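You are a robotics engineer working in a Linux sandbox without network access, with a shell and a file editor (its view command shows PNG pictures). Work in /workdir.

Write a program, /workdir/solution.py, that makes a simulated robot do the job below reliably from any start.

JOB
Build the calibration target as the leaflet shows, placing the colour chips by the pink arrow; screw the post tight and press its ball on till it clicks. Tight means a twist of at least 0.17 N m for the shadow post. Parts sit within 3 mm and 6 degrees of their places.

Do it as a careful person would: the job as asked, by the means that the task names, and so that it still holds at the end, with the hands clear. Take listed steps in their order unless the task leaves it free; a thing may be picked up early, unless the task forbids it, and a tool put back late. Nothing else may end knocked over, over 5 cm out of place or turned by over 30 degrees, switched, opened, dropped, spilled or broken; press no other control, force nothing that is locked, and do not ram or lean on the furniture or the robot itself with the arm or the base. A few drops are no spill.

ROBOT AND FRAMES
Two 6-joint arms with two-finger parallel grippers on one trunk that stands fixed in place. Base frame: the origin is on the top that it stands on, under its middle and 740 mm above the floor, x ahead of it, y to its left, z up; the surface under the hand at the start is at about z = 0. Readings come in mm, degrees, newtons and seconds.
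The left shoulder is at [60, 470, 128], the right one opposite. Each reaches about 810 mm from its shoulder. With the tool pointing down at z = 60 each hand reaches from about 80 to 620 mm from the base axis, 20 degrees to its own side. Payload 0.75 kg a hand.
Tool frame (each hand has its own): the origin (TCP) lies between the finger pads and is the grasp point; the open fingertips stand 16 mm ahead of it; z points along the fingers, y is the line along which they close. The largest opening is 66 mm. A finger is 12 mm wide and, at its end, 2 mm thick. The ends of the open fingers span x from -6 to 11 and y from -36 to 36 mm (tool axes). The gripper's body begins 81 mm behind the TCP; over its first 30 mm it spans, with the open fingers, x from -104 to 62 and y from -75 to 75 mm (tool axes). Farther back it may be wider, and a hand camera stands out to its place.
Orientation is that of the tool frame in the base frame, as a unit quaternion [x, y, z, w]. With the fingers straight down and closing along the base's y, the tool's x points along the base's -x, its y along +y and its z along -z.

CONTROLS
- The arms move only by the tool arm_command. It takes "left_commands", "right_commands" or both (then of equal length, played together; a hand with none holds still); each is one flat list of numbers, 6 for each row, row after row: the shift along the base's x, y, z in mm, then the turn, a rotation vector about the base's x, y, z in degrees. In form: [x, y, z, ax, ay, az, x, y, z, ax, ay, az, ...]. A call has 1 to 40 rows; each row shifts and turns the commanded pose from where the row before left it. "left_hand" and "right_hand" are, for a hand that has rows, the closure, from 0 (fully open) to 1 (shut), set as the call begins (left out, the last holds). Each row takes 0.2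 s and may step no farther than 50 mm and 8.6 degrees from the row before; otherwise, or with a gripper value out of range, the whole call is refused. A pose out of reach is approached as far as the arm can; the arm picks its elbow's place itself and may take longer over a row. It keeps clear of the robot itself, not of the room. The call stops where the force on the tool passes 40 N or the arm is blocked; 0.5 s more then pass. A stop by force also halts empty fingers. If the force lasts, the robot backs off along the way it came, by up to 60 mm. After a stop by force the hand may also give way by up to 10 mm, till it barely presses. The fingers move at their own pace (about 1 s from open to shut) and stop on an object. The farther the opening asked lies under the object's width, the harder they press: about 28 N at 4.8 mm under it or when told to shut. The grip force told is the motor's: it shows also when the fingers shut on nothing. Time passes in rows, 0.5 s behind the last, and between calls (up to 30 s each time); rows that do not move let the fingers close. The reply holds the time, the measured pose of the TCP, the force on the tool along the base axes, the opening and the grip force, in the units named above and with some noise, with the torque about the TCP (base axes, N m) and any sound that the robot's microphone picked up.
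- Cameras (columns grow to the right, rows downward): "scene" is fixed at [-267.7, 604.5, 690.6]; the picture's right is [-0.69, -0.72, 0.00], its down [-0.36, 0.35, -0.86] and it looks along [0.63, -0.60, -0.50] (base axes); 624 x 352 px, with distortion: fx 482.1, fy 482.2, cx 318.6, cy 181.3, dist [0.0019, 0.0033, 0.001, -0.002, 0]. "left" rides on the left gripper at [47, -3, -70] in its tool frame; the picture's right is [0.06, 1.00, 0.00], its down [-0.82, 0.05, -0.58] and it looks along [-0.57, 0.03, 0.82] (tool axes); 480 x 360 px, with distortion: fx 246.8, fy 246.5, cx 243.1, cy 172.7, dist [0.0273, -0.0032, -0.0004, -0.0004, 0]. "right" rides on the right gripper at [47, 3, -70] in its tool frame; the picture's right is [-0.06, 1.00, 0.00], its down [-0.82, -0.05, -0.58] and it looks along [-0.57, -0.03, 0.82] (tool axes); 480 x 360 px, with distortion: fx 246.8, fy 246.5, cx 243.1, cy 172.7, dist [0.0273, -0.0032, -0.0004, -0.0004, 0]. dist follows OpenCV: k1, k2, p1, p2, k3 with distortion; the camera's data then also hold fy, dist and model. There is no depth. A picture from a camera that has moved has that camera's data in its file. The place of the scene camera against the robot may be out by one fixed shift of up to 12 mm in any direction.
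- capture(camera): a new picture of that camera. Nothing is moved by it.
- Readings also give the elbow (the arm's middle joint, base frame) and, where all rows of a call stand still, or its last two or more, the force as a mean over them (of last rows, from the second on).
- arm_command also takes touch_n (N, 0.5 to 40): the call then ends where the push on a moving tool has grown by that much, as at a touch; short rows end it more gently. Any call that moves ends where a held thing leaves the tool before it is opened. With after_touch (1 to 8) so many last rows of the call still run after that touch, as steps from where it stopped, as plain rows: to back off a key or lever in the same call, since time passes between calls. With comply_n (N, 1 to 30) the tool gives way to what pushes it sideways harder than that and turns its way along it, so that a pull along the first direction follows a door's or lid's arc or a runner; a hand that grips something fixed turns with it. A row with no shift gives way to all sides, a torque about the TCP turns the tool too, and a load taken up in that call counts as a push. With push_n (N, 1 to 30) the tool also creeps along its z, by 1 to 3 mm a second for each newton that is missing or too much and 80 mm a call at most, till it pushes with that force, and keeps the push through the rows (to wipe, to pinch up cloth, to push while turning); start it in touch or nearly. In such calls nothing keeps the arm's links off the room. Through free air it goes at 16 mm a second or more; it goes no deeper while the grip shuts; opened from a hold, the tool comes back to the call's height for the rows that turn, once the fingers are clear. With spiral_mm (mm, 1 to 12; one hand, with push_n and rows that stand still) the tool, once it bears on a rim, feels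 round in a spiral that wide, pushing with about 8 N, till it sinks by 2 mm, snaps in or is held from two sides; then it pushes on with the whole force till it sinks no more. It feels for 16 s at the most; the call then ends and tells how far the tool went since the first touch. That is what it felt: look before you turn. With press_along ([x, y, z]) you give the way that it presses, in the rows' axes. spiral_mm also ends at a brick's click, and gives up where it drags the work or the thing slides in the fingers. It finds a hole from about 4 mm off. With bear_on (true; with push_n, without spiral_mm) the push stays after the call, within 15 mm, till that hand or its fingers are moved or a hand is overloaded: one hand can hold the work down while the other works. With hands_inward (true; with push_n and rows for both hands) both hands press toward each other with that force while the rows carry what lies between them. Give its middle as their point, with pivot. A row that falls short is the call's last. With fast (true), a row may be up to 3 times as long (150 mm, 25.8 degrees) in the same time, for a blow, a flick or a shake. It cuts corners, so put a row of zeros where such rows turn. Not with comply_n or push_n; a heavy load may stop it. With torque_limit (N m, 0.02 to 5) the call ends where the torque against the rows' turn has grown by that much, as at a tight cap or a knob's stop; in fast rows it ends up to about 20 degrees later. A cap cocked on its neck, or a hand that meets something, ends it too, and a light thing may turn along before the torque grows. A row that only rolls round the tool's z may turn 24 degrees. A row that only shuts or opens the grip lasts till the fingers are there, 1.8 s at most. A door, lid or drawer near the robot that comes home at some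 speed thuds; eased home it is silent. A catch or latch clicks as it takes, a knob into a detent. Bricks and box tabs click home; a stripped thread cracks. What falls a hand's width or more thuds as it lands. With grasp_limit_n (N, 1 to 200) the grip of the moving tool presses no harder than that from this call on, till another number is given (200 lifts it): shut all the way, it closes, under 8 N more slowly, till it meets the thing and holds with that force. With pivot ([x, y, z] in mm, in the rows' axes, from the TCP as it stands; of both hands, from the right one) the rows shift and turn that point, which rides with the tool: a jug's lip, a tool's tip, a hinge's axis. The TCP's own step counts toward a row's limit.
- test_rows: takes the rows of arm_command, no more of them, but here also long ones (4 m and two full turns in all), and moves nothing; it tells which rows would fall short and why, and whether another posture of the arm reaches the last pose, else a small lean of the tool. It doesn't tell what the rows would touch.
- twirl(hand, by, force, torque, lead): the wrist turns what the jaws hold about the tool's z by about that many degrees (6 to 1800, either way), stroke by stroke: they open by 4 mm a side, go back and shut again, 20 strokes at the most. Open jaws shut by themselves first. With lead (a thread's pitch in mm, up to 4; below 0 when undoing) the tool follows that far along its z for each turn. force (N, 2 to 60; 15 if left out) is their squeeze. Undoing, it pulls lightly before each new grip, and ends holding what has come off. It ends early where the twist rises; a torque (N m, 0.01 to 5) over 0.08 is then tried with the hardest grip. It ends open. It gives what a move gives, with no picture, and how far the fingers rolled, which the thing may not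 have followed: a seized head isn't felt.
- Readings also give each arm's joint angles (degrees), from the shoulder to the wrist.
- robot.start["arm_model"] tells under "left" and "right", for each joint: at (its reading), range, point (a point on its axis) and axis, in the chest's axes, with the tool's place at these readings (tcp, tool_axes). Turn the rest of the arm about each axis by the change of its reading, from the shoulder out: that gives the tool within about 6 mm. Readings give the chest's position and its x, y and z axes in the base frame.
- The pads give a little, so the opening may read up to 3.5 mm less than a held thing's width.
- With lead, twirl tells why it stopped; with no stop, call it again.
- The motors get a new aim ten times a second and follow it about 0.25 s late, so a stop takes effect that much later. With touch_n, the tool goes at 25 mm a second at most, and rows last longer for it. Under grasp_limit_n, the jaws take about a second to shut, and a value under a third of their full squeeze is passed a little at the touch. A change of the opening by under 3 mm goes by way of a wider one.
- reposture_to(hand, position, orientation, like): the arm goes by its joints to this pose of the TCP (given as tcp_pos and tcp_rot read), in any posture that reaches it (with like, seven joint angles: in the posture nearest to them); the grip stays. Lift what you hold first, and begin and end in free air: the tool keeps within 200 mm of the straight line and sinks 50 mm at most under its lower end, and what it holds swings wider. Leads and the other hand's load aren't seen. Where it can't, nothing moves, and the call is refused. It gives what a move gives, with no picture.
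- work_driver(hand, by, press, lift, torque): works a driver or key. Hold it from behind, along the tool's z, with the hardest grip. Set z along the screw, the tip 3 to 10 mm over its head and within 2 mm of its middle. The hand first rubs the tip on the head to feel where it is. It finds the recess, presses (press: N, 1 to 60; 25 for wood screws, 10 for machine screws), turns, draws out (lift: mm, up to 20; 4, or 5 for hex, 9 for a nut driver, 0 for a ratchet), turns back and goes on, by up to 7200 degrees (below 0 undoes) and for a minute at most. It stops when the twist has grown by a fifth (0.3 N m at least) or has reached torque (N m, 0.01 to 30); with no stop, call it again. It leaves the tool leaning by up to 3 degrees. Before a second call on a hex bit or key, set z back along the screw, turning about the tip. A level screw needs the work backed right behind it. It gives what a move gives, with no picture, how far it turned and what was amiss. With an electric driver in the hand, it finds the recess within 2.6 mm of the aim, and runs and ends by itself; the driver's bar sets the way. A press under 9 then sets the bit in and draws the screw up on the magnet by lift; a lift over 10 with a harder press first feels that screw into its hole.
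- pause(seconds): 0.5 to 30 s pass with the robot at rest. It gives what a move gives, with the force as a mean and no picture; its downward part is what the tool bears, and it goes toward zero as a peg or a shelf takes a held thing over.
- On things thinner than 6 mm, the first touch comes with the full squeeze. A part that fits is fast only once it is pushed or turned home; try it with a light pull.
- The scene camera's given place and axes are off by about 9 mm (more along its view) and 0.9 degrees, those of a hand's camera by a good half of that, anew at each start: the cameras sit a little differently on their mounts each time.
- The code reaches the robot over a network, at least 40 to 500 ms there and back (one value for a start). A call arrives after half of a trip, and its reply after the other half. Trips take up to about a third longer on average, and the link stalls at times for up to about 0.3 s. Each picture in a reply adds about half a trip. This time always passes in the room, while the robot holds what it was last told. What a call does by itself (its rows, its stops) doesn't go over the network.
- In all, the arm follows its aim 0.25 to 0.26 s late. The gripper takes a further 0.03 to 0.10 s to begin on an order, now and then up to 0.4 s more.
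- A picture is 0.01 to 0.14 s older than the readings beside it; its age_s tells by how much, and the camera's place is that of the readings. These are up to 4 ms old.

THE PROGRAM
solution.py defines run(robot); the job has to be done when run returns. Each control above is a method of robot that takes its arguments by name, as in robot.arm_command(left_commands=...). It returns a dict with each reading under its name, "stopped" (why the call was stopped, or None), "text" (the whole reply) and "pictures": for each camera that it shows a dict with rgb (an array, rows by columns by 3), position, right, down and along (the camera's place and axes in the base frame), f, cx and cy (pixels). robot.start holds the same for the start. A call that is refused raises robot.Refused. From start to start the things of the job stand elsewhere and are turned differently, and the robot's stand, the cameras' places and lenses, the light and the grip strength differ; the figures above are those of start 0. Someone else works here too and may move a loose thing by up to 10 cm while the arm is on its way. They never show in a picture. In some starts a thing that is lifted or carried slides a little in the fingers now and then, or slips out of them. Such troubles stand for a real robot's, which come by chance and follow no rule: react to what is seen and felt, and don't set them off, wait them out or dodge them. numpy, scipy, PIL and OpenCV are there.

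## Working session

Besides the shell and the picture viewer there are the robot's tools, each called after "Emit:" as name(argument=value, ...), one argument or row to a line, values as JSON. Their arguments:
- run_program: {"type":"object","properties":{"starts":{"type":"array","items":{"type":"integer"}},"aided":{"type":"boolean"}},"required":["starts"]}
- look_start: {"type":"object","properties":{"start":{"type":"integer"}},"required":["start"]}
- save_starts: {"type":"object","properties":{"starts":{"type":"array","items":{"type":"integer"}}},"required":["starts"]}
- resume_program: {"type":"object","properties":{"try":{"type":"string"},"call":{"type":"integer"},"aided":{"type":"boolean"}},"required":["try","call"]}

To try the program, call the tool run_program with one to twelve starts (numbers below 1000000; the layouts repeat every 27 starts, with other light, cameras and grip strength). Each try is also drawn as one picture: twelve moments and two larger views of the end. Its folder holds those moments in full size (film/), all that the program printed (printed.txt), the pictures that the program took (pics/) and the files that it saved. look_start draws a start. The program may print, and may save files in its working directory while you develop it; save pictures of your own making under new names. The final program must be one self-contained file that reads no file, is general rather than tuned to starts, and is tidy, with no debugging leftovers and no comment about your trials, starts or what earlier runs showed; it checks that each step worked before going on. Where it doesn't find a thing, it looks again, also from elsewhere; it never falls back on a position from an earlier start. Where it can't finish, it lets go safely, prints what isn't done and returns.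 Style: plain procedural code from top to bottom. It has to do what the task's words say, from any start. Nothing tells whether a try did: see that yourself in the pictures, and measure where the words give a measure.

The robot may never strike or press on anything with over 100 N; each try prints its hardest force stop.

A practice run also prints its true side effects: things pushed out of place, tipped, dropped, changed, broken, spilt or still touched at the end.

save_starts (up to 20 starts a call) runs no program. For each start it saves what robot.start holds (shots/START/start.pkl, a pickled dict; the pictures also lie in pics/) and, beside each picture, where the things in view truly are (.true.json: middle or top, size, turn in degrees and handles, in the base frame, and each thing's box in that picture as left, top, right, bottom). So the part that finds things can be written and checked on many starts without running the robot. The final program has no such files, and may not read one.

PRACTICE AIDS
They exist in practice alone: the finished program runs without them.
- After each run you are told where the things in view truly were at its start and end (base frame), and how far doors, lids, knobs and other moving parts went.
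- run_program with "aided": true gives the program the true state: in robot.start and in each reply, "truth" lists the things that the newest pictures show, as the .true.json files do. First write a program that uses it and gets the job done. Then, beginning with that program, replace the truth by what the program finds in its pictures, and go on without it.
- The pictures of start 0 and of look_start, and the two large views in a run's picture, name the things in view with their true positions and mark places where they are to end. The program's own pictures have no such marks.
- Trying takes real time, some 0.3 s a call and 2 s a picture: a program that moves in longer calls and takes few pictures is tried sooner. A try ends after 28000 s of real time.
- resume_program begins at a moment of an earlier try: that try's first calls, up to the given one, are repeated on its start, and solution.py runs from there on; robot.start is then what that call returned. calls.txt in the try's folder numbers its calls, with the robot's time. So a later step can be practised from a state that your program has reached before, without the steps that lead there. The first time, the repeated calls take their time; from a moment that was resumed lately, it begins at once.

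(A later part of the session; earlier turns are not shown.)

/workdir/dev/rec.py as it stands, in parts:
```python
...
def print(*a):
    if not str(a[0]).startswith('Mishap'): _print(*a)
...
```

Emit:
run_program(
  starts=[123,129,130,122],
)

```text
start 123: the program ran to its end; ended at 1085 s after 516 calls; force stops 0; side effects: none; picture: runs/046_start123/film.png
truly, at the start (base frame, mm): target plate middle [360.0, -187.0, 30.0], turned -90.0 degrees; black target ring middle [498.0, -453.0, 17.0], turned -86.0 degrees; grey target ring middle [205.0, -162.0, 15.0], turned -47.0 degrees; white target ring middle [322.0, -401.0, 17.0], turned -20.0 degrees; red colour chip middle [505.0, 15.0, 19.0], turned 5.0 degrees; orange colour chip middle [389.0, -29.0, 19.0], turned 101.0 degrees; yellow colour chip middle [309.0, 4.0, 19.0], turned -69.0 degrees; green colour chip middle [430.0, -47.0, 19.0], turned -70.0 degrees; blue colour chip middle [350.0, -47.0, 19.0], turned -96.0 degrees; purple colour chip middle [270.0, -47.0, 19.0], turned -79.0 degrees; shadow post middle [245.0, -448.0, 42.0], turned 126.0 degrees; post ball middle [392.0, -499.0, 20.0], turned 14.0 degrees; blue t-shirt middle [508.0, 408.0, 39.0], its own corners (two of the hem, then the upper outer ends) [[569.0, 434.0, 5.0], [518.0, 386.0, 5.0], [401.0, 419.0, 5.0], [484.0, 448.0, 5.0]], the middle of its top edge [492.0, 429.0, 82.0], 17% lying open; laundry basket middle [490.0, 288.0, 38.0], turned -180.0 degrees; orange t-shirt middle [480.0, 189.0, 39.0], its own corners (two of the hem, then the upper outer ends) [[475.0, 108.0, 6.0], [457.0, 184.0, 5.0], [578.0, 206.0, 5.0], [407.0, 128.0, 7.0]], the middle of its top edge [533.0, 281.0, 6.0],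 17% lying open; target kit board middle [360.0, -232.0, 8.0], turned -90.0 degrees
truly, at the end (base frame, mm): target plate middle [360.0, -187.0, 30.0], turned -90.0 degrees; black target ring middle [360.0, -187.0, 32.0], turned -179.0 degrees; grey target ring middle [359.0, -187.0, 33.0], turned -179.0 degrees; white target ring middle [358.0, -188.0, 33.0], turned 10.0 degrees; red colour chip middle [420.0, -187.0, 35.0], turned -90.0 degrees; orange colour chip middle [330.0, -238.0, 35.0], turned 150.0 degrees; yellow colour chip middle [330.0, -135.0, 35.0], turned -60.0 degrees; green colour chip middle [390.0, -239.0, 35.0], turned -60.0 degrees; blue colour chip middle [390.0, -135.0, 35.0], turned -119.0 degrees; purple colour chip middle [300.0, -187.0, 35.0], turned -90.0 degrees; shadow post middle [360.0, -187.0, 70.0], turned -46.0 degrees; post ball middle [360.0, -187.0, 105.0], turned 59.0 degrees; target kit board middle [360.0, -232.0, 8.0], turned -90.0 degrees; blue t-shirt middle [508.0, 408.0, 39.0], its own corners (two of the hem, then the upper outer ends) [[569.0, 434.0, 5.0], [518.0, 386.0, 5.0], [401.0, 419.0, 5.0], [484.0, 448.0, 5.0]], the middle of its top edge [492.0, 429.0, 82.0], 17% lying open; leaflet middle [630.0, -188.0, 133.0], turned -90.0 degrees; laundry basket middle [490.0, 288.0, 38.0], turned -180.0 degrees
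yellow chip forced, h 3.1
122 the yellow chip does not sit right
164 laid down orange chip
orange chip forced, h 4.5
191 the orange chip does not sit right
234 laid down red chip
red chip forced, h 0.0
purple chip forced, h 4.9
blue chip forced, h -0.7
green chip forced, h 5.7
333 the green chip does not sit right
wring 0.27
[text] 504 heard: snap
The calibration target is built; the post was tightened with 0.27 N m.
cpu 48.6 calls 516

start 129: the program ran to its end; ended at 1416 s after 662 calls; force stops 0; side effects: none; picture: runs/046_start129/film.png
truly, at the start (base frame, mm): target plate middle [214.0, -204.0, 30.0], turned 24.0 degrees; black target ring middle [474.0, -490.0, 17.0], turned -123.0 degrees; grey target ring middle [439.0, -174.0, 17.0], turned -72.0 degrees; white target ring middle [211.0, -375.0, 17.0], turned 25.0 degrees; red colour chip middle [421.0, 2.0, 19.0], turned -82.0 degrees; orange colour chip middle [314.0, 84.0, 9.0], turned 130.0 degrees; yellow colour chip middle [242.0, 100.0, 9.0], turned 138.0 degrees; green colour chip middle [398.0, -53.0, 19.0], turned -61.0 degrees; blue colour chip middle [302.0, -63.0, 19.0], turned 46.0 degrees; purple colour chip middle [184.0, -35.0, 11.0], turned 112.0 degrees; shadow post middle [232.0, -464.0, 42.0], turned 17.0 degrees; post ball middle [363.0, -540.0, 10.0], turned -63.0 degrees; blue t-shirt middle [508.0, 408.0, 39.0], its own corners (two of the hem, then the upper outer ends) [[569.0, 434.0, 5.0], [518.0, 386.0, 5.0], [401.0, 419.0, 5.0], [484.0, 448.0, 5.0]], the middle of its top edge [492.0, 429.0, 82.0], 17% lying open; laundry basket middle [490.0, 288.0, 38.0], turned -180.0 degrees; orange t-shirt middle [480.0, 189.0, 39.0], its own corners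 (two of the hem, then the upper outer ends) [[475.0, 108.0, 6.0], [457.0, 184.0, 5.0], [578.0, 206.0, 5.0], [407.0, 128.0, 7.0]], the middle of its top edge [533.0, 281.0, 6.0], 17% lying open; target kit board middle [350.0, -243.0, 8.0], turned -90.0 degrees
truly, at the end (base frame, mm): target plate middle [214.0, -204.0, 30.0], turned 24.0 degrees; black target ring middle [214.0, -204.0, 32.0], turned -8.0 degrees; grey target ring middle [215.0, -203.0, 33.0], turned -48.0 degrees; white target ring middle [215.0, -203.0, 33.0], turned 47.0 degrees; red colour chip middle [190.0, -149.0, 35.0], turned -156.0 degrees; orange colour chip middle [274.0, -210.0, 35.0], turned 175.0 degrees; yellow colour chip middle [180.0, -253.0, 35.0], turned -126.0 degrees; green colour chip middle [248.0, -155.0, 35.0], turned -36.0 degrees; blue colour chip middle [154.0, -199.0, 35.0], turned 84.0 degrees; purple colour chip middle [239.0, -259.0, 35.0], turned -155.0 degrees; shadow post middle [214.0, -204.0, 70.0], turned -152.0 degrees; post ball middle [214.0, -204.0, 105.0], turned 80.0 degrees; blue t-shirt middle [508.0, 408.0, 39.0], its own corners (two of the hem, then the upper outer ends) [[569.0, 434.0, 5.0], [518.0, 386.0, 5.0], [401.0, 419.0, 5.0], [484.0, 448.0, 5.0]], the middle of its top edge [492.0, 429.0, 82.0], 17% lying open; laundry basket middle [490.0, 288.0, 38.0], turned -180.0 degrees; target kit board middle [350.0, -243.0, 8.0], turned -90.0 degrees; orange t-shirt middle [480.0, 189.0, 39.0], its own corners (two of the hem, then the upper outer ends) [[475.0, 108.0, 6.0], [457.0, 184.0, 5.0], [578.0, 206.0, 5.0], [407.0, 128.0, 7.0]], the middle of its top edge [533.0, 281.0, 6.0], 17% lying open
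yellow chip forced, h 3.0
136 the yellow chip does not sit right
177 laid down orange chip
orange chip forced, h 5.3
204 the orange chip does not sit right
280 the red chip has been moved
303 laid down red chip
red chip forced, h -1.1
342 laid down purple chip
purple chip forced, h 4.4
370 the purple chip does not sit right
blue chip forced, h 1.0
425 the blue chip does not sit right
green chip forced, h 5.3
478 the green chip does not sit right
wring 0.28
[text] 650 heard: snap
The calibration target is built; the post was tightened with 0.28 N m.
cpu 55.9 calls 662

start 130: the program ran to its end; ended at 939 s after 516 calls; force stops 0; side effects: none; picture: runs/046_start130/film.png
truly, at the start (base frame, mm): target plate middle [209.0, -203.0, 28.0], turned -132.0 degrees; black target ring middle [202.0, -447.0, 13.0], turned 129.0 degrees; grey target ring middle [369.0, -393.0, 17.0], turned 61.0 degrees; white target ring middle [475.0, -434.0, 17.0], turned 69.0 degrees; red colour chip middle [447.0, 18.0, 19.0], turned -160.0 degrees; orange colour chip middle [385.0, 39.0, 19.0], turned 133.0 degrees; yellow colour chip middle [265.0, 85.0, 9.0], turned 99.0 degrees; green colour chip middle [438.0, -99.0, 19.0], turned -85.0 degrees; blue colour chip middle [358.0, -24.0, 19.0], turned 0.0 degrees; purple colour chip middle [187.0, -36.0, 11.0], turned -39.0 degrees; shadow post middle [416.0, -532.0, 32.0], turned 19.0 degrees; post ball middle [213.0, -352.0, 20.0], turned -70.0 degrees; blue t-shirt middle [508.0, 408.0, 39.0], its own corners (two of the hem, then the upper outer ends) [[569.0, 433.0, 5.0], [518.0, 386.0, 5.0], [401.0, 419.0, 5.0], [484.0, 448.0, 5.0]], the middle of its top edge [492.0, 428.0, 82.0], 17%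 lying open; laundry basket middle [490.0, 287.0, 38.0], turned -180.0 degrees; orange t-shirt middle [480.0, 189.0, 39.0], its own corners (two of the hem, then the upper outer ends) [[475.0, 108.0, 6.0], [457.0, 184.0, 5.0], [578.0, 205.0, 5.0], [407.0, 128.0, 7.0]], the middle of its top edge [533.0, 281.0, 6.0], 17% lying open; target kit board middle [360.0, -232.0, 8.0], turned -90.0 degrees
truly, at the end (base frame, mm): target plate middle [208.0, -206.0, 28.0], turned -133.0 degrees; black target ring middle [209.0, -205.0, 31.0], turned -137.0 degrees; grey target ring middle [209.0, -205.0, 31.0], turned 108.0 degrees; white target ring middle [210.0, -205.0, 31.0], turned 86.0 degrees; red colour chip middle [251.0, -246.0, 38.0], turned -133.0 degrees; orange colour chip middle [151.0, -224.0, 27.0], turned -73.0 degrees; yellow colour chip middle [221.0, -147.0, 34.0], turned -103.0 degrees; green colour chip middle [194.0, -264.0, 31.0], turned -13.0 degrees; blue colour chip middle [265.0, -188.0, 39.0], turned 17.0 degrees; purple colour chip middle [164.0, -165.0, 28.0], turned 137.0 degrees; shadow post middle [204.0, -205.0, 68.0], turned -73.0 degrees; post ball middle [200.0, -205.0, 103.0], turned -39.0 degrees; blue t-shirt middle [508.0, 408.0, 39.0], its own corners (two of the hem, then the upper outer ends) [[569.0, 433.0, 5.0], [518.0, 386.0, 5.0], [401.0, 419.0, 5.0], [484.0, 448.0, 5.0]], the middle of its top edge [492.0, 428.0, 82.0], 17% lying open; laundry basket middle [490.0, 287.0, 38.0], turned -180.0 degrees; target kit board middle [360.0, -232.0, 8.0], turned -90.0 degrees; orange t-shirt middle [480.0, 189.0, 39.0], its own corners (two of the hem, then the upper outer ends) [[475.0, 108.0, 6.0], [457.0, 184.0, 5.0], [578.0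, 205.0, 5.0], [407.0, 128.0, 7.0]], the middle of its top edge [533.0, 281.0, 6.0], 17% lying open
47 laid down black ring
yellow chip forced, h 4.6
orange chip forced, h 4.3
166 the orange chip does not sit right
183 laid down orange chip
red chip forced, h 1.0
240 laid down purple chip
purple chip forced, h 4.9
264 the purple chip does not sit right
blue chip forced, h 0.6
green chip forced, h 1.0
wring 0.27
[text] 460 heard: snap
475 the yellow chip does not sit right
The calibration target is built; the post was tightened with 0.27 N m.
cpu 52.9 calls 516

start 122: the program ran to its end; ended at 1255 s after 721 calls; force stops 1, the hardest at 40 N; side effects: none; picture: runs/046_start122/film.png
truly, at the start (base frame, mm): target plate middle [180.0, -245.0, 26.0], turned 24.0 degrees; black target ring middle [460.0, -144.0, 17.0], turned -7.0 degrees; grey target ring middle [486.0, -300.0, 17.0], turned -32.0 degrees; white target ring middle [399.0, -413.0, 17.0], turned 159.0 degrees; red colour chip middle [397.0, -27.0, 19.0], turned 82.0 degrees; orange colour chip middle [350.0, 13.0, 19.0], turned -105.0 degrees; yellow colour chip middle [308.0, 1.0, 19.0], turned -169.0 degrees; green colour chip middle [500.0, -104.0, 19.0], turned 78.0 degrees; blue colour chip middle [349.0, -47.0, 19.0], turned -97.0 degrees; purple colour chip middle [279.0, -83.0, 19.0], turned -166.0 degrees; shadow post middle [372.0, -178.0, 42.0], turned 142.0 degrees; post ball middle [412.0, -314.0, 20.0], turned -158.0 degrees; blue t-shirt middle [508.0, 408.0, 39.0], its own corners (two of the hem, then the upper outer ends) [[569.0, 433.0, 5.0], [518.0, 386.0, 5.0], [401.0, 419.0, 5.0], [484.0, 448.0, 5.0]], the middle of its top edge [492.0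, 428.0, 82.0], 17% lying open; laundry basket middle [490.0, 287.0, 38.0], turned -180.0 degrees; target kit board middle [356.0, -233.0, 8.0], turned -91.0 degrees; orange t-shirt middle [480.0, 189.0, 39.0], its own corners (two of the hem, then the upper outer ends) [[475.0, 108.0, 6.0], [457.0, 184.0, 5.0], [578.0, 205.0, 5.0], [407.0, 128.0, 7.0]], the middle of its top edge [533.0, 281.0, 6.0], 17% lying open
truly, at the end (base frame, mm): target plate middle [179.0, -245.0, 26.0], turned 24.0 degrees; black target ring middle [179.0, -245.0, 28.0], turned 33.0 degrees; grey target ring middle [179.0, -244.0, 28.0], turned -8.0 degrees; white target ring middle [179.0, -244.0, 28.0], turned -118.0 degrees; red colour chip middle [154.0, -189.0, 28.0], turned 24.0 degrees; orange colour chip middle [238.0, -251.0, 35.0], turned -96.0 degrees; yellow colour chip middle [143.0, -293.0, 27.0], turned -36.0 degrees; green colour chip middle [214.0, -196.0, 33.0], turned 143.0 degrees; blue colour chip middle [119.0, -239.0, 25.0], turned -96.0 degrees; purple colour chip middle [203.0, -299.0, 32.0], turned 24.0 degrees; shadow post middle [176.0, -245.0, 66.0], turned -54.0 degrees; post ball middle [173.0, -244.0, 101.0], turned -120.0 degrees; blue t-shirt middle [508.0, 408.0, 39.0], its own corners (two of the hem, then the upper outer ends) [[569.0, 433.0, 5.0], [518.0, 386.0, 5.0], [401.0, 419.0, 5.0], [484.0, 448.0, 5.0]], the middle of its top edge [492.0, 428.0, 82.0], 17% lying open; target kit board middle [356.0, -233.0, 8.0], turned -91.0 degrees; laundry basket middle [490.0, 287.0, 38.0], turned -180.0 degrees; orange t-shirt middle [480.0, 189.0, 39.0], its own corners (two of the hem, then the upper outer ends) [[475.0, 108.0, 6.0], [457.0, 184.0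, 5.0], [578.0, 205.0, 5.0], [407.0, 128.0, 7.0]], the middle of its top edge [533.0, 281.0, 6.0], 17% lying open
yellow chip forced, h 4.3
134 the yellow chip does not sit right
orange chip forced, h 1.1
red chip forced, h 4.9
223 the red chip does not sit right
229 the red chip has been moved
235 the red chip has been moved
248 the fingers did not close on the red chip
purple chip forced, h 4.1
327 the purple chip does not sit right
blue chip forced, h 4.1
382 the blue chip does not sit right
396 the fingers did not close on the blue chip
410 the fingers did not close on the blue chip
green chip forced, h 4.8
462 the green chip does not sit right
468 the green chip has been moved
478 the green chip does not show clearly
[stop] 545 stopped in row 4 (right hand): the force on the tool passed its limit at 40 N (the reading
wring 0.27
[text] 709 heard: snap
The calibration target is built; the post was tightened with 0.27 N m.
cpu 68.6 calls 721
```

```bash
cd /workdir; python3 - <<'E'
import pickle,glob,numpy as np
np.set_printoptions(precision=1,suppress=True,linewidth=200)
for d in sorted(glob.glob('/workdir/runs/046_*')):
    L,N=pickle.load(open(d+'/log.pkl','rb')); print(d[-8:])
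    print('  '.join(f"{i}{n['name'][:3]}{n['views']}:s{n['share']:.2f},z{n['error'][2]:.1f},t{np.linalg.norm(n['error'][3:]):.0f}" for i,k,n in N if k=='verify' and n.get('views',0)>1))
E
python3 dev/show.py 046_start122 2>&1 | awk '$1>=520 && $1<=560' | cut -c1-190
```

```text
start122
132yel2:s0.73,z2.0,t19  134yel3:s0.68,z2.0,t20  160yel2:s0.71,z-0.8,t1  192ora2:s0.65,z-0.7,t1  221red2:s0.70,z2.1,t18  223red3:s0.70,z2.2,t19  298red2:s0.67,z-0.8,t0  325pur2:s0.71,z1.7,t20  327pur3:s0.68,z1.7,t20  357pur2:s0.66,z-1.3,t1  379blu2:s0.64,z1.8,t20  382blu3:s0.67,z1.8,t20  433blu2:s0.58,z-1.2,t1  460gre2:s0.59,z2.9,t12  462gre3:s0.61,z2.2,t22  568gre2:s0.63,z-0.8,t2  719yel3:s0.65,z-1.7,t5  719ora3:s0.66,z-0.7,t1  719red3:s0.68,z-1.3,t2  719pur3:s0.61,z-1.3,t1  719blu3:s0.67,z-1.1,t8  719gre3:s0.65,z-0.7,t7
start123
120yel2:s0.64,z1.8,t10  122yel3:s0.62,z1.8,t11  148yel2:s0.66,z-0.8,t1  188ora2:s0.55,z1.5,t13  191ora3:s0.65,z2.3,t21  220ora2:s0.71,z-0.5,t1  259red2:s0.75,z-0.7,t1  284pur2:s0.71,z-0.8,t0  311blu2:s0.70,z-0.8,t1  331gre2:s0.52,z3.5,t1  333gre3:s0.52,z3.4,t0  359gre2:s0.73,z-0.4,t1  514yel3:s0.65,z-0.6,t4  514ora3:s0.68,z-0.4,t6  514red3:s0.64,z-0.5,t4  514pur3:s0.64,z-0.9,t2  514blu3:s0.62,z-0.9,t2  514gre3:s0.60,z-0.3,t6
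start129
134yel2:s0.58,z2.4,t10  136yel3:s0.70,z2.4,t21  162yel2:s0.77,z-0.6,t1  202ora2:s0.54,z1.1,t11  204ora3:s0.71,z2.0,t20  276ora2:s0.72,z-0.5,t1  327red2:s0.71,z-0.8,t1  368pur2:s0.58,z1.2,t11  370pur3:s0.57,z1.4,t11  395pur2:s0.61,z0.2,t2  423blu2:s0.65,z2.0,t19  425blu3:s0.74,z2.0,t20  455blu2:s0.66,z-0.8,t1  476gre2:s0.65,z2.3,t22  478gre3:s0.69,z2.3,t22  508gre2:s0.66,z-0.6,t1  660yel3:s0.66,z-0.8,t6  660ora3:s0.68,z-0.3,t3  660red3:s0.67,z-1.1,t1  660pur3:s0.66,z-0.7,t3  660blu3:s0.69,z-0.9,t1  660gre3:s0.66,z-0.6,t8
start130
141yel2:s0.38,z-2.5,t6  143yel3:s0.44,z0.5,t4  164ora2:s0.74,z2.5,t21  166ora3:s0.72,z2.5,t22  204ora2:s0.68,z-0.8,t1  227red2:s0.66,z-0.6,t1  262pur2:s0.67,z2.4,t20  264pur3:s0.68,z2.2,t20  286pur2:s0.68,z-0.7,t1  307blu2:s0.66,z-1.1,t1  330gre2:s0.66,z-0.1,t1  470yel3:s0.36,z0.9,t8  473yel2:s0.33,z-0.6,t5  475yel3:s0.32,z-1.0,t5  483ora3:s0.67,z-1.0,t7  483red3:s0.69,z-0.7,t3  483pur3:s0.62,z-0.6,t5  483blu3:s0.68,z-0.9,t2  483gre3:s0.62,z-0.7,t4  508yel2:s0.65,z-1.0,t1  514yel3:s0.66,z-1.0,t4  514ora3:s0.67,z-0.9,t2  514red3:s0.65,z-0.4,t2  514pur3:s0.65,z-0.5,t2  514blu3:s0.63,z-0.9,t2  514gre3:s0.62,z-0.1,t6
520 arrive  {'attempt': 2, 'miss': array([ 1.66,  0.08, -2.61]), 'along': 2.73}
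521 arrive  {'attempt': 3, 'miss': array([-0.63, -0.63,  3.35]), 'along': -3.39}
522 grip green  0.66 [ 0.1 -0.2 -0.   0.   0.1 -0.1] | 0.66 [ 1.  -0.  -1.7  0.1 -0.  -0.1] at [ 0.7 -0.5 12.1]
522 plate 0.71 39 [ 0.2 -0.4 -0.2  0.   0.1 -0. ]
522 line_up green  {'miss': array([-0.79,  0.07]), 'height': 10.35}
523 sunk green  {'to': 1.7, 'at': array([-0.4 ,  0.68,  9.69]), 'force': array([-0.6,  0.8, 25.7])}
524 sunk green  {'to': 9.0, 'at': array([-0.49,  0.52,  9.7 ]), 'force': array([ 0.6,  4.9, 14.4])}
525 arrive  {'attempt': 0, 'miss': array([-2.04,  0.81,  2.93]), 'along': -3.06}
526 arrive  {'attempt': 1, 'miss': array([ 0.31,  0.36, -3.06]), 'along': 3.08}
527 grip green  0.66 [ 0.7  0.2 -0.2 -0.5  0.1  0.9] | 0.72 [ 0.3  0.  -0.2  0.2  3.3  0. ] at [ 1.4 -0.3 11.9]
527 plate 0.79 39 [ 0.2 -0.1 -0.3  0.   0.1  0. ]
527 line_up green  {'miss': array([-0.66, -0.07]), 'height': 4.36}
528 sunk green  {'to': 1.7, 'at': array([-0.1 , -0.45,  4.25]), 'force': array([-2.1,  1.7, 17. ])}
529 sunk green  {'to': 9.0, 'at': array([ 0.2 , -0.38,  4.93]), 'force': array([-3.1,  0.5, -2.1])}
530 arrive  {'attempt': 0, 'miss': array([ 0.98, -1.41, -2.46]), 'along': 2.51}
531 arrive  {'attempt': 1, 'miss': array([ 1.16, -0.61, -2.07]), 'along': 2.14}
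532 arrive  {'attempt': 2, 'miss': array([ 0.86, -0.53, -0.88]), 'along': 0.93}
533 arrive  {'attempt': 3, 'miss': array([ 0.89, -0.73, -0.92]), 'along': 0.98}
534 arrive  {'attempt': 4, 'miss': array([ 0.67, -0.51, -0.14]), 'along': 0.18}
535 arrive  {'attempt': 5, 'miss': array([-0.44,  0.62,  3.29]), 'along': -3.31}
536 grip green  0.64 [ 0.3 -0.2 -0.5 -0.  -0.3 -0.1] | 0.8 [  0.5  -0.   -2.7  -0.  -18.7   0. ] at [ 1.4 -0.6 11.3]
536 plate 0.73 36 [-0.2 -0.1  0.2  0.   0.   0. ]
536 line_up green  {'miss': array([3.56, 0.33]), 'height': 12.71}
537 arrive  {'attempt': 0, 'miss': array([-2.72,  1.16,  6.8 ]), 'along': -6.96}
538 arrive  {'attempt': 1, 'miss': array([-2.51,  0.56,  4.99]), 'along': -5.15}
539 arrive  {'attempt': 2, 'miss': array([-1.93,  0.49,  2.9 ]), 'along': -3.03}
540 arrive  {'attempt': 3, 'miss': array([-0.63,  1.42,  2.41]), 'along': -2.42}
541 arrive  {'attempt': 4, 'miss': array([-0.24,  1.43,  2.  ]), 'along': -2.0}
542 arrive  {'attempt': 5, 'miss': array([0.78, 2.48, 1.52]), 'along': -1.42}
543 arrive  {'attempt': 6, 'miss': array([0.54, 1.33, 1.3 ]), 'along': -1.24}
544 grip green  0.65 [ 0.5 -0.  -0.3 -0.2  1.1  0.2] | 0.72 [-0.5  0.1  2.4  0.4  0.1 -0.6] at [ 2.  -0.4  8.9]
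544 plate 0.8 59 [-0.3  0.1  0.1  0.  -0.2 -0.3]
544 line_up green  {'miss': array([-0.05,  0.13]), 'height': 6.01}
545 sunk green  {'to': 1.7, 'at': array([ 0.05, -0.63,  3.16]), 'force': array([1.6, 1.2, 1.9])}
546 sunk green  {'to': -1.3, 'at': array([ 0.07, -0.59,  3.05]), 'force': array([ 1. ,  1.8, 28. ])}
547 sunk green  {'to': 9.0, 'at': array([ 0.34, -0.57,  3.13]), 'force': array([-0.2, -2.1,  5. ])}
548 arrive  {'attempt': 0, 'miss': array([ 1.31,  2.05, -2.79]), 'along': 2.9}
549 arrive  {'attempt': 1, 'miss': array([ 0.42,  0.19, -4.04]), 'along': 4.06}
550 arrive  {'attempt': 2, 'miss': array([ 1.34, -2.52, -0.58]), 'along': 0.65}
551 arrive  {'attempt': 3, 'miss': array([ 0.21, -1.81, -0.41]), 'along': 0.4}
552 arrive  {'attempt': 4, 'miss': array([ 0.57,  0.62, -3.96]), 'along': 4.0}
553 arrive  {'attempt': 5, 'miss': array([ 0.06, -0.35, -2.34]), 'along': 2.33}
554 grip green  0.52 [ 0.3 -0.   0.3  0.  -0.9 -0. ] | 0.51 [-2.   0.   5.6  0.1 10.6 -0. ] at [ 1.3 -0.4 11.9]
554 plate 0.8 62 [-0.  -0.1  0.2  0.  -0.2  0.1]
554 line_up green  {'miss': array([-0.76, -0.39]), 'height': 4.79}
555 arrive  {'attempt': 0, 'miss': array([ 0.37, -0.82, -2.07]), 'along': 2.08}
556 arrive  {'attempt': 1, 'miss': array([ 1.33,  0.34, -0.54]), 'along': 0.65}
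557 arrive  {'attempt': 2, 'miss': array([ 0.34, -0.22, -0.27]), 'along': 0.3}
558 grip green  0.76 [-0.4  0.  -0.2  0.1 -3.1 -0.1] | 0.59 [ 1.5 -0.  -3.6 -0.2  0.3  0.2] at [ 0.9 -0.4 11.6]
558 plate 0.82 62 [ 0.1 -0.1 -0.1  0.  -0.1 -0. ]
558 line_up green  {'miss': array([ 0.76, -0.53]), 'height': 6.52}
559 arrive  {'attempt': 0, 'miss': array([ 0.41, -0.45,  0.82]), 'along': -0.79}
560 arrive  {'attempt': 1, 'miss': array([ 0.36,  0.25, -0.66]), 'along': 0.69}
```

```bash
cd /workdir; ls; wc -l src/*.py; cat src/80_fit.py
```

```text
__pycache__
dev
pics
runs
shots
solution.py
src
start0
  327 src/10_core.py
  198 src/20_vision.py
  209 src/30_plate.py
  106 src/40_parts.py
  242 src/50_search.py
  188 src/60_grasp.py
  176 src/70_handle.py
  337 src/80_fit.py
   89 src/85_run.py
 1872 total


# ---------------------------------------------------------------- fitting the parts
#
# Heights are those of a part above its place.

RIMS = {"black ring": (STUD_HEIGHT, 13.0), "grey ring": (13.0,), "white ring": (13.0,), "post": (11.0,), "ball": (7.0,),
        **{name: (FRAME_HEIGHT,) for name in CHIP_POCKETS}}
ASIDES = np.vstack([np.zeros((2, 2)), 0.8 * circle(5)[[0, 2, 4, 1, 3], :2], 1.5 * circle(5)[[0, 2, 4, 1, 3], 1::-1]])
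THREAD_START = 6.0
WRIST_SWING = 150.0


def target_of(w, name):
    """Where a part belongs."""
    base = w["plate"] @ pocket(CHIP_POCKETS[name]) if name in CHIP_POCKETS else w["plate"]
    return base @ shift(0, 0, SEATS[kind_of(name)])


def set_plate(w, plate):
    w["plate"] = plate
    w["parts"].update({name: target_of(w, name) for name in w["placed"]})


def past_parts(w, view, but=None):
    """The view without what the fitted parts and the held one hide."""
    bodies = [apply(w["parts"][name], hull_of(name)) for name in w["placed"] if name != but]
    return without(view, bodies + ([apply(view["tool"] @ w["grip"], hull_of(w["held"]))] if w["held"] else []))


def follow_plate(w, view):
    """Brings the plate's pose up to date from a view; says whether it is still about there."""
    views = [past_parts(w, view)]
    plate, share, count = fit_outline(views, w["plate"], plate_outline, [2, 2, 1, 0.3, 0.3, 1], (5, 3, 2, 2))
    if share < 0.65:
        plate, share, count = fit_outline(views, w["plate"], plate_outline, [8, 8, 1, 0.3, 0.3, 6],
                                          (14, 10, 7, 5, 3, 2, 2))
    note("plate", before=w["plate"], plate=plate, share=share, count=count)
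    if share < 0.55 or count < 15:
        return False
    view["plate"] = plate
    set_plate(w, plate)
    return True


def seek_plate(w):
    """Finds the plate again from farther off."""
    before = w["plate"]
    views = look_around(w, before[:3, 3], 290, 3)
    for place in [before] + [place for view in views for place in plate_candidates(view)]:
        place = turn_to_arrow(views, fit_outline(views, place, plate_outline, [8, 8, 8, 4, 4, 5], (6, 4, 3, 2))[0])
        if place is not None:
            set_plate(w, place)
            if sum(follow_plate(w, view) for view in views) >= 2:
                return
    set_plate(w, before)


def measure_plate(w, view):
    if not follow_plate(w, view):
        back_away(w)
        seek_plate(w)
        raise Mishap("the plate was not where it had been")


def choose_spin(w):
    """The best way round to bring the held part to its place, or None if its grip won't do."""
    name = w["held"]
    tools = np.array([target_of(w, name) @ spin @ inv(w["grip"]) for spin in spins_of(name)])
    wrist = reach(w, tools)[0][:, 5]
    cost = rate_grasps(w, shift(0, 0, 1.2) @ tools, opening(name, 8), -1.5)
    cost += np.abs(wrist + WRIST_SWING) / 30 if name == "post" else np.abs(wrist - w["joints"][5]) / 400
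    upright = angle_between(w["grip"][:3, 2], -UP) < FITTING_PITCH[kind_of(name)] + 5
    return spins_of(name)[cost.argmin()] if upright and not is_askew(w, name) and np.isfinite(cost.min()) else None


def tool_over(w, spin, height, aside=(0, 0)):
    """The tool pose that holds the part that high over its place."""
    return target_of(w, w["held"]) @ shift(*aside, height) @ spin @ inv(w["grip"])


def held_height(w):
    return (inv(target_of(w, w["held"])) @ true_tool(w) @ w["grip"])[2, 3]


def sink_to(w, height, step=1.5):
    """Moves the held part along the plate's axis; the soft arm presses it by what it is held back."""
    glide(w, shift(*(w["plate"][:3, 2] * (height - held_height(w)))) @ true_tool(w), step, trust=0)
    note("sunk", name=w["held"], to=height, at=apply(inv(target_of(w, w["held"])) @ true_tool(w) @ w["grip"], -UP * HALF_HEIGHT[kind_of(w["held"])]) + UP * HALF_HEIGHT[kind_of(w["held"])], force=w["reply"]["right_force"])


def take_aim(w):
    """Measures the held part and the plate in one picture."""
    view = look(w)
    if not measure_grip(w, view):
        back_away(w)
        lay_down(w)
        raise Mishap("the held part did not show clearly between the fingers")
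    measure_plate(w, view)


def line_up(w, spin, height, aside):
    """Brings the foot of the held part over the middle of its place."""
    foot = -UP * HALF_HEIGHT[kind_of(w["held"])]
    for _ in range(3):
        arrive(w, tool_over(w, spin, height, aside), -w["plate"][:3, 2], apply(w["grip"], foot), 0.55)
        take_aim(w)
        miss = apply(inv(target_of(w, w["held"])) @ true_tool(w) @ w["grip"], foot)[:2] - aside
        note("line_up", name=w["held"], miss=miss, height=held_height(w))
        if norm(miss) < 0.8:
            break


def slide_home(w):
    """Lowers a ring or a chip past each rim on its way; says whether it got to the bottom."""
    for rim in RIMS[w["held"]]:
        sink_to(w, rim - 3.3, 2)
        if held_height(w) > rim - 1.7:
            return False
    sink_to(w, -1.3, 2)
    return held_height(w) < 3


def start_thread(w):
    """Sets the post on the stud and gives it its first turn; says whether it went on."""
    wrist = w["joints"][5]
    sink_to(w, 8)
    sink_to(w, 4)
    roll_to(w, WRIST_SWING, torque_limit=0.15)
    note("thread", height=held_height(w))
    if held_height(w) < THREAD_START:
        return True
    sink_to(w, 18, 4)
    roll_to(w, wrist)
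    return False


def has_clicked(w):
    return "snap" in w["heard"] or "click" in w["heard"]


def press_on(w):
    """Presses the ball down the peg, harder and harder; says whether it snapped on."""
    sink_to(w, 3.7, 1)
    if held_height(w) > 5.3:
        return False
    for depth in (3, 4, 6, 8, 10):
        sink_to(w, held_height(w) - depth, 1)
        if has_clicked(w):
            sink_to(w, held_height(w) - 2, 1)
            return True
    return False


def insert(w, spin):
    """Brings the held part home; where it lands on a rim, it is lifted and tried again a little aside."""
    name = w["held"]
    seat = {"post": start_thread, "ball": press_on}.get(name, slide_home)
    for aside in ASIDES:
        line_up(w, spin, RIMS[name][0] + 2, aside)
        if seat(w):
            return True
        sink_to(w, RIMS[name][0] + 4, 4)
    return False


def is_at_place(w, name, place, highest, steepest=5):
    """Whether a pose of a part is that of its place, or no higher over it than given."""
    target = target_of(w, name)
    error = to_six(inv(target) @ turned_like(name, place, target))
    return norm(error[:2]) < 2.5 and -2.5 < error[2] < highest and norm(error[3:]) < steepest


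def chip_top_outline(eye):
    rows = chip_outline(eye)
    return rows[rows[:, 2] > FRAME_HEIGHT - HALF_HEIGHT["chip"]]


def lies_in_pocket(w, name, views):
    """Whether a chip lies flat in its pocket; it takes views from two sides to tell one cocked on the frame."""
    target = target_of(w, name)
    views = [past_parts(w, view, name) for view in views]
    starts = [np.eye(4), shift(0, 0, FRAME_HEIGHT)] + [pose(turn(10 * about), 1.7 * UP) for about in circle(4)]
    fits = [fit_outline(views, target, chip_top_outline, [2, 2, 2, 10, 10, 3], (4, 3, 2, 2), target @ start)
            for start in starts]
    place, share, _ = max(fits, key=lambda fit: fit[1])
    note("verify", name=name, share=share, error=to_six(inv(target) @ place), views=len(views))
    return len(views) > 1 and share > SEEN and is_at_place(w, name, place, 0.9, 12)


def sits_on_middle(w, name, view, highest):
    """Whether the view shows a ring, the post or the ball at its place rather than anywhere above it."""
    target = target_of(w, name)
    fits = [fit_outline([view], target @ shift(0, 0, height), outline_of(name), [1, 1, 1, 2, 2, 2], (4, 3, 2, 2))
            for height in np.arange(0, 13, 2.5)]
    place, share, _ = max(fits, key=lambda fit: fit[1])
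    note("verify", name=name, share=share, error=to_six(inv(target) @ turned_like(name, place, target)), first=fits[0][1])
    return share > SEEN and is_at_place(w, name, place, highest)


def shows_colour(w, name, view):
    top = project(view, apply(target_of(w, name), 5 * circle(8) + UP * HALF_HEIGHT[kind_of(name)] * (name != "ball")))
    return (sample(np.float32(colour_mask(w, view, name)), top) * is_free(view["free"], top)).sum() >= 3


def shows_in_place(w, name, views, highest=2.5):
    """Whether views in which the plate was measured show a part at its place, by outline and colour."""
    views = [dict(view, camera=w["plate"] @ inv(view["plate"]) @ view["camera"]) for view in views]
    if name in HUES and not any(shows_colour(w, name, view) for view in views):
        return False
    if name in CHIP_POCKETS:
        return lies_in_pocket(w, name, views)
    return any(sits_on_middle(w, name, view, highest) for view in views)


def confirm(w, name, highest=2.5):
    """Checks a part that was let go at its place, if need be from other sides as well."""
    views, point = [], target_of(w, name)[:3, 3]
    for _ in range(3):
        views.append(look_at(w, point, 175, views) if views else look(w))
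        measure_plate(w, views[-1])
        if shows_in_place(w, name, views, highest):
            return
    w["placed"].remove(name)
    raise Mishap(f"the {name} does not sit right")


def bring(w, name):
    """One attempt at bringing a part to its place; it may only lay it down for a better grip."""
    if w["held"] is None:
        views = locate(w, name)
        fast = name == "post" or name == "ball" and has_clicked(w)
        if fast and is_at_place(w, name, w["parts"][name], THREAD_START):
            w["placed"].append(name)
            return
        pick_up(w, name, views)
    spin = choose_spin(w)
    if spin is not None:
        travel(w, tool_over(w, spin, RIMS[name][0] + 15 if name in ("post", "ball") else 38))
        take_aim(w)
        spin = choose_spin(w)
    if spin is None or not insert(w, spin):
        lay_down(w)
        return
    w["placed"].append(name)
    w["parts"][name] = target_of(w, name)
    let_go(w, opening(name, 8))


# ---------------------------------------------------------------- screwing the post tight

TIGHT = 0.17
KNOB_GAP = 40.0


def round_knob(w, wrist, above=0.0):
    """Joint angles with the fingers beside the fitted post's knob, just clear of the rings."""
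    tool = w["plate"] @ pose(hand_down(0), UP * (2 * HALF_HEIGHT["ring"] + 4.5 + FINGERTIP + above))
    return np.r_[reach(w, tool[None])[0][0, :5], wrist]


def off_knob(w):
    return (inv(true_tool(w, round_knob(w, w["joints"][5]))) @ true_tool(w))[:3, 3]


def grip_knob(w, wrist):
    """Lets go of the knob, turns the wrist to an angle and grips the knob again, well centred."""
    set_gap(w, KNOB_GAP)
    roll_to(w, wrist)
    measure_plate(w, look(w))
    for _ in range(6):
        if norm(off_knob(w)) < 1.3:
            break
        follow(w, [round_knob(w, wrist)], trust=0.5)
    note("knob", off=off_knob(w))
    if norm(off_knob(w)) > 3:
        raise Mishap("the fingers did not get round the post's knob")
    set_gap(w, 0)
    if abs(w["gap"] - width_of("post")) > 3.5:
        raise Mishap("the fingers did not close on the post's knob")


def twist_of(w):
    """The twist against screwing in, the wrist's own friction included."""
    return -true_tool(w)[:3, 2] @ w["reply"]["right_ft_torque"]


def screw_stroke(w):
    """Turns the post on by a swing of the wrist; says whether it has come to its seat."""
    grip_knob(w, -WRIST_SWING)
    for angle in np.linspace(6 - WRIST_SWING, WRIST_SWING, 7):
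        stopped = roll_to(w, angle, torque_limit=0.12)["stopped"]
        note("stroke", angle=angle, twist=twist_of(w), off=off_knob(w), stopped=stopped)
        if w["gap"] < width_of("post") - 4 or norm(off_knob(w)[:2]) > 7:
            raise Mishap("the fingers slipped off the post's knob")
        if stopped or twist_of(w) > 0.2:
            return True
    return False


def creep(w):
    """Turns the wrist on by one degree and reads the twist."""
    aims = np.array([w["aim"], w["aim"] + np.eye(6)[5]])
    w["aim"] = aims[1]
    send(w, rows_between(forward(w["arm"], aims)))
    return twist_of(w)


def wring(w):
    """Turns the post on slowly until it is well tight or the fingers slip; gives the twist reached."""
    set_gap(w, KNOB_GAP)
    roll_to(w, -30)
    roll_to(w, -20)
    friction = np.mean([creep(w) for _ in range(10)])
    grip_knob(w, 0)
    twists, reached = [], 0.0
    while len(twists) < 45 and reached < 1.55 * TIGHT and norm(off_knob(w)[:2]) < 3:
        twists.append(creep(w) - friction)
        reached = max(reached, sum(twists[-4:]) / 4)
    note("wring", friction=friction, twists=np.array(twists), reached=reached, off=off_knob(w))
    return reached


def tighten_post(w):
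    """Screws the post down stroke by stroke, then twists it tight."""
    travel(w, true_tool(w, round_knob(w, np.clip(w["joints"][5], -WRIST_SWING, WRIST_SWING), 60)), KNOB_GAP)
    glide(w, true_tool(w, round_knob(w, w["joints"][5], 8)))
    twists = []
    for _ in range(12):
        if screw_stroke(w):
            twists.append(wring(w))
            if max(twists) > TIGHT * (1.25 if len(twists) < 3 else 1.05):
                break
    else:
        raise Mishap("the post does not get tight")
    let_go(w, KNOB_GAP)
    w["twist"] = max(twists)
```

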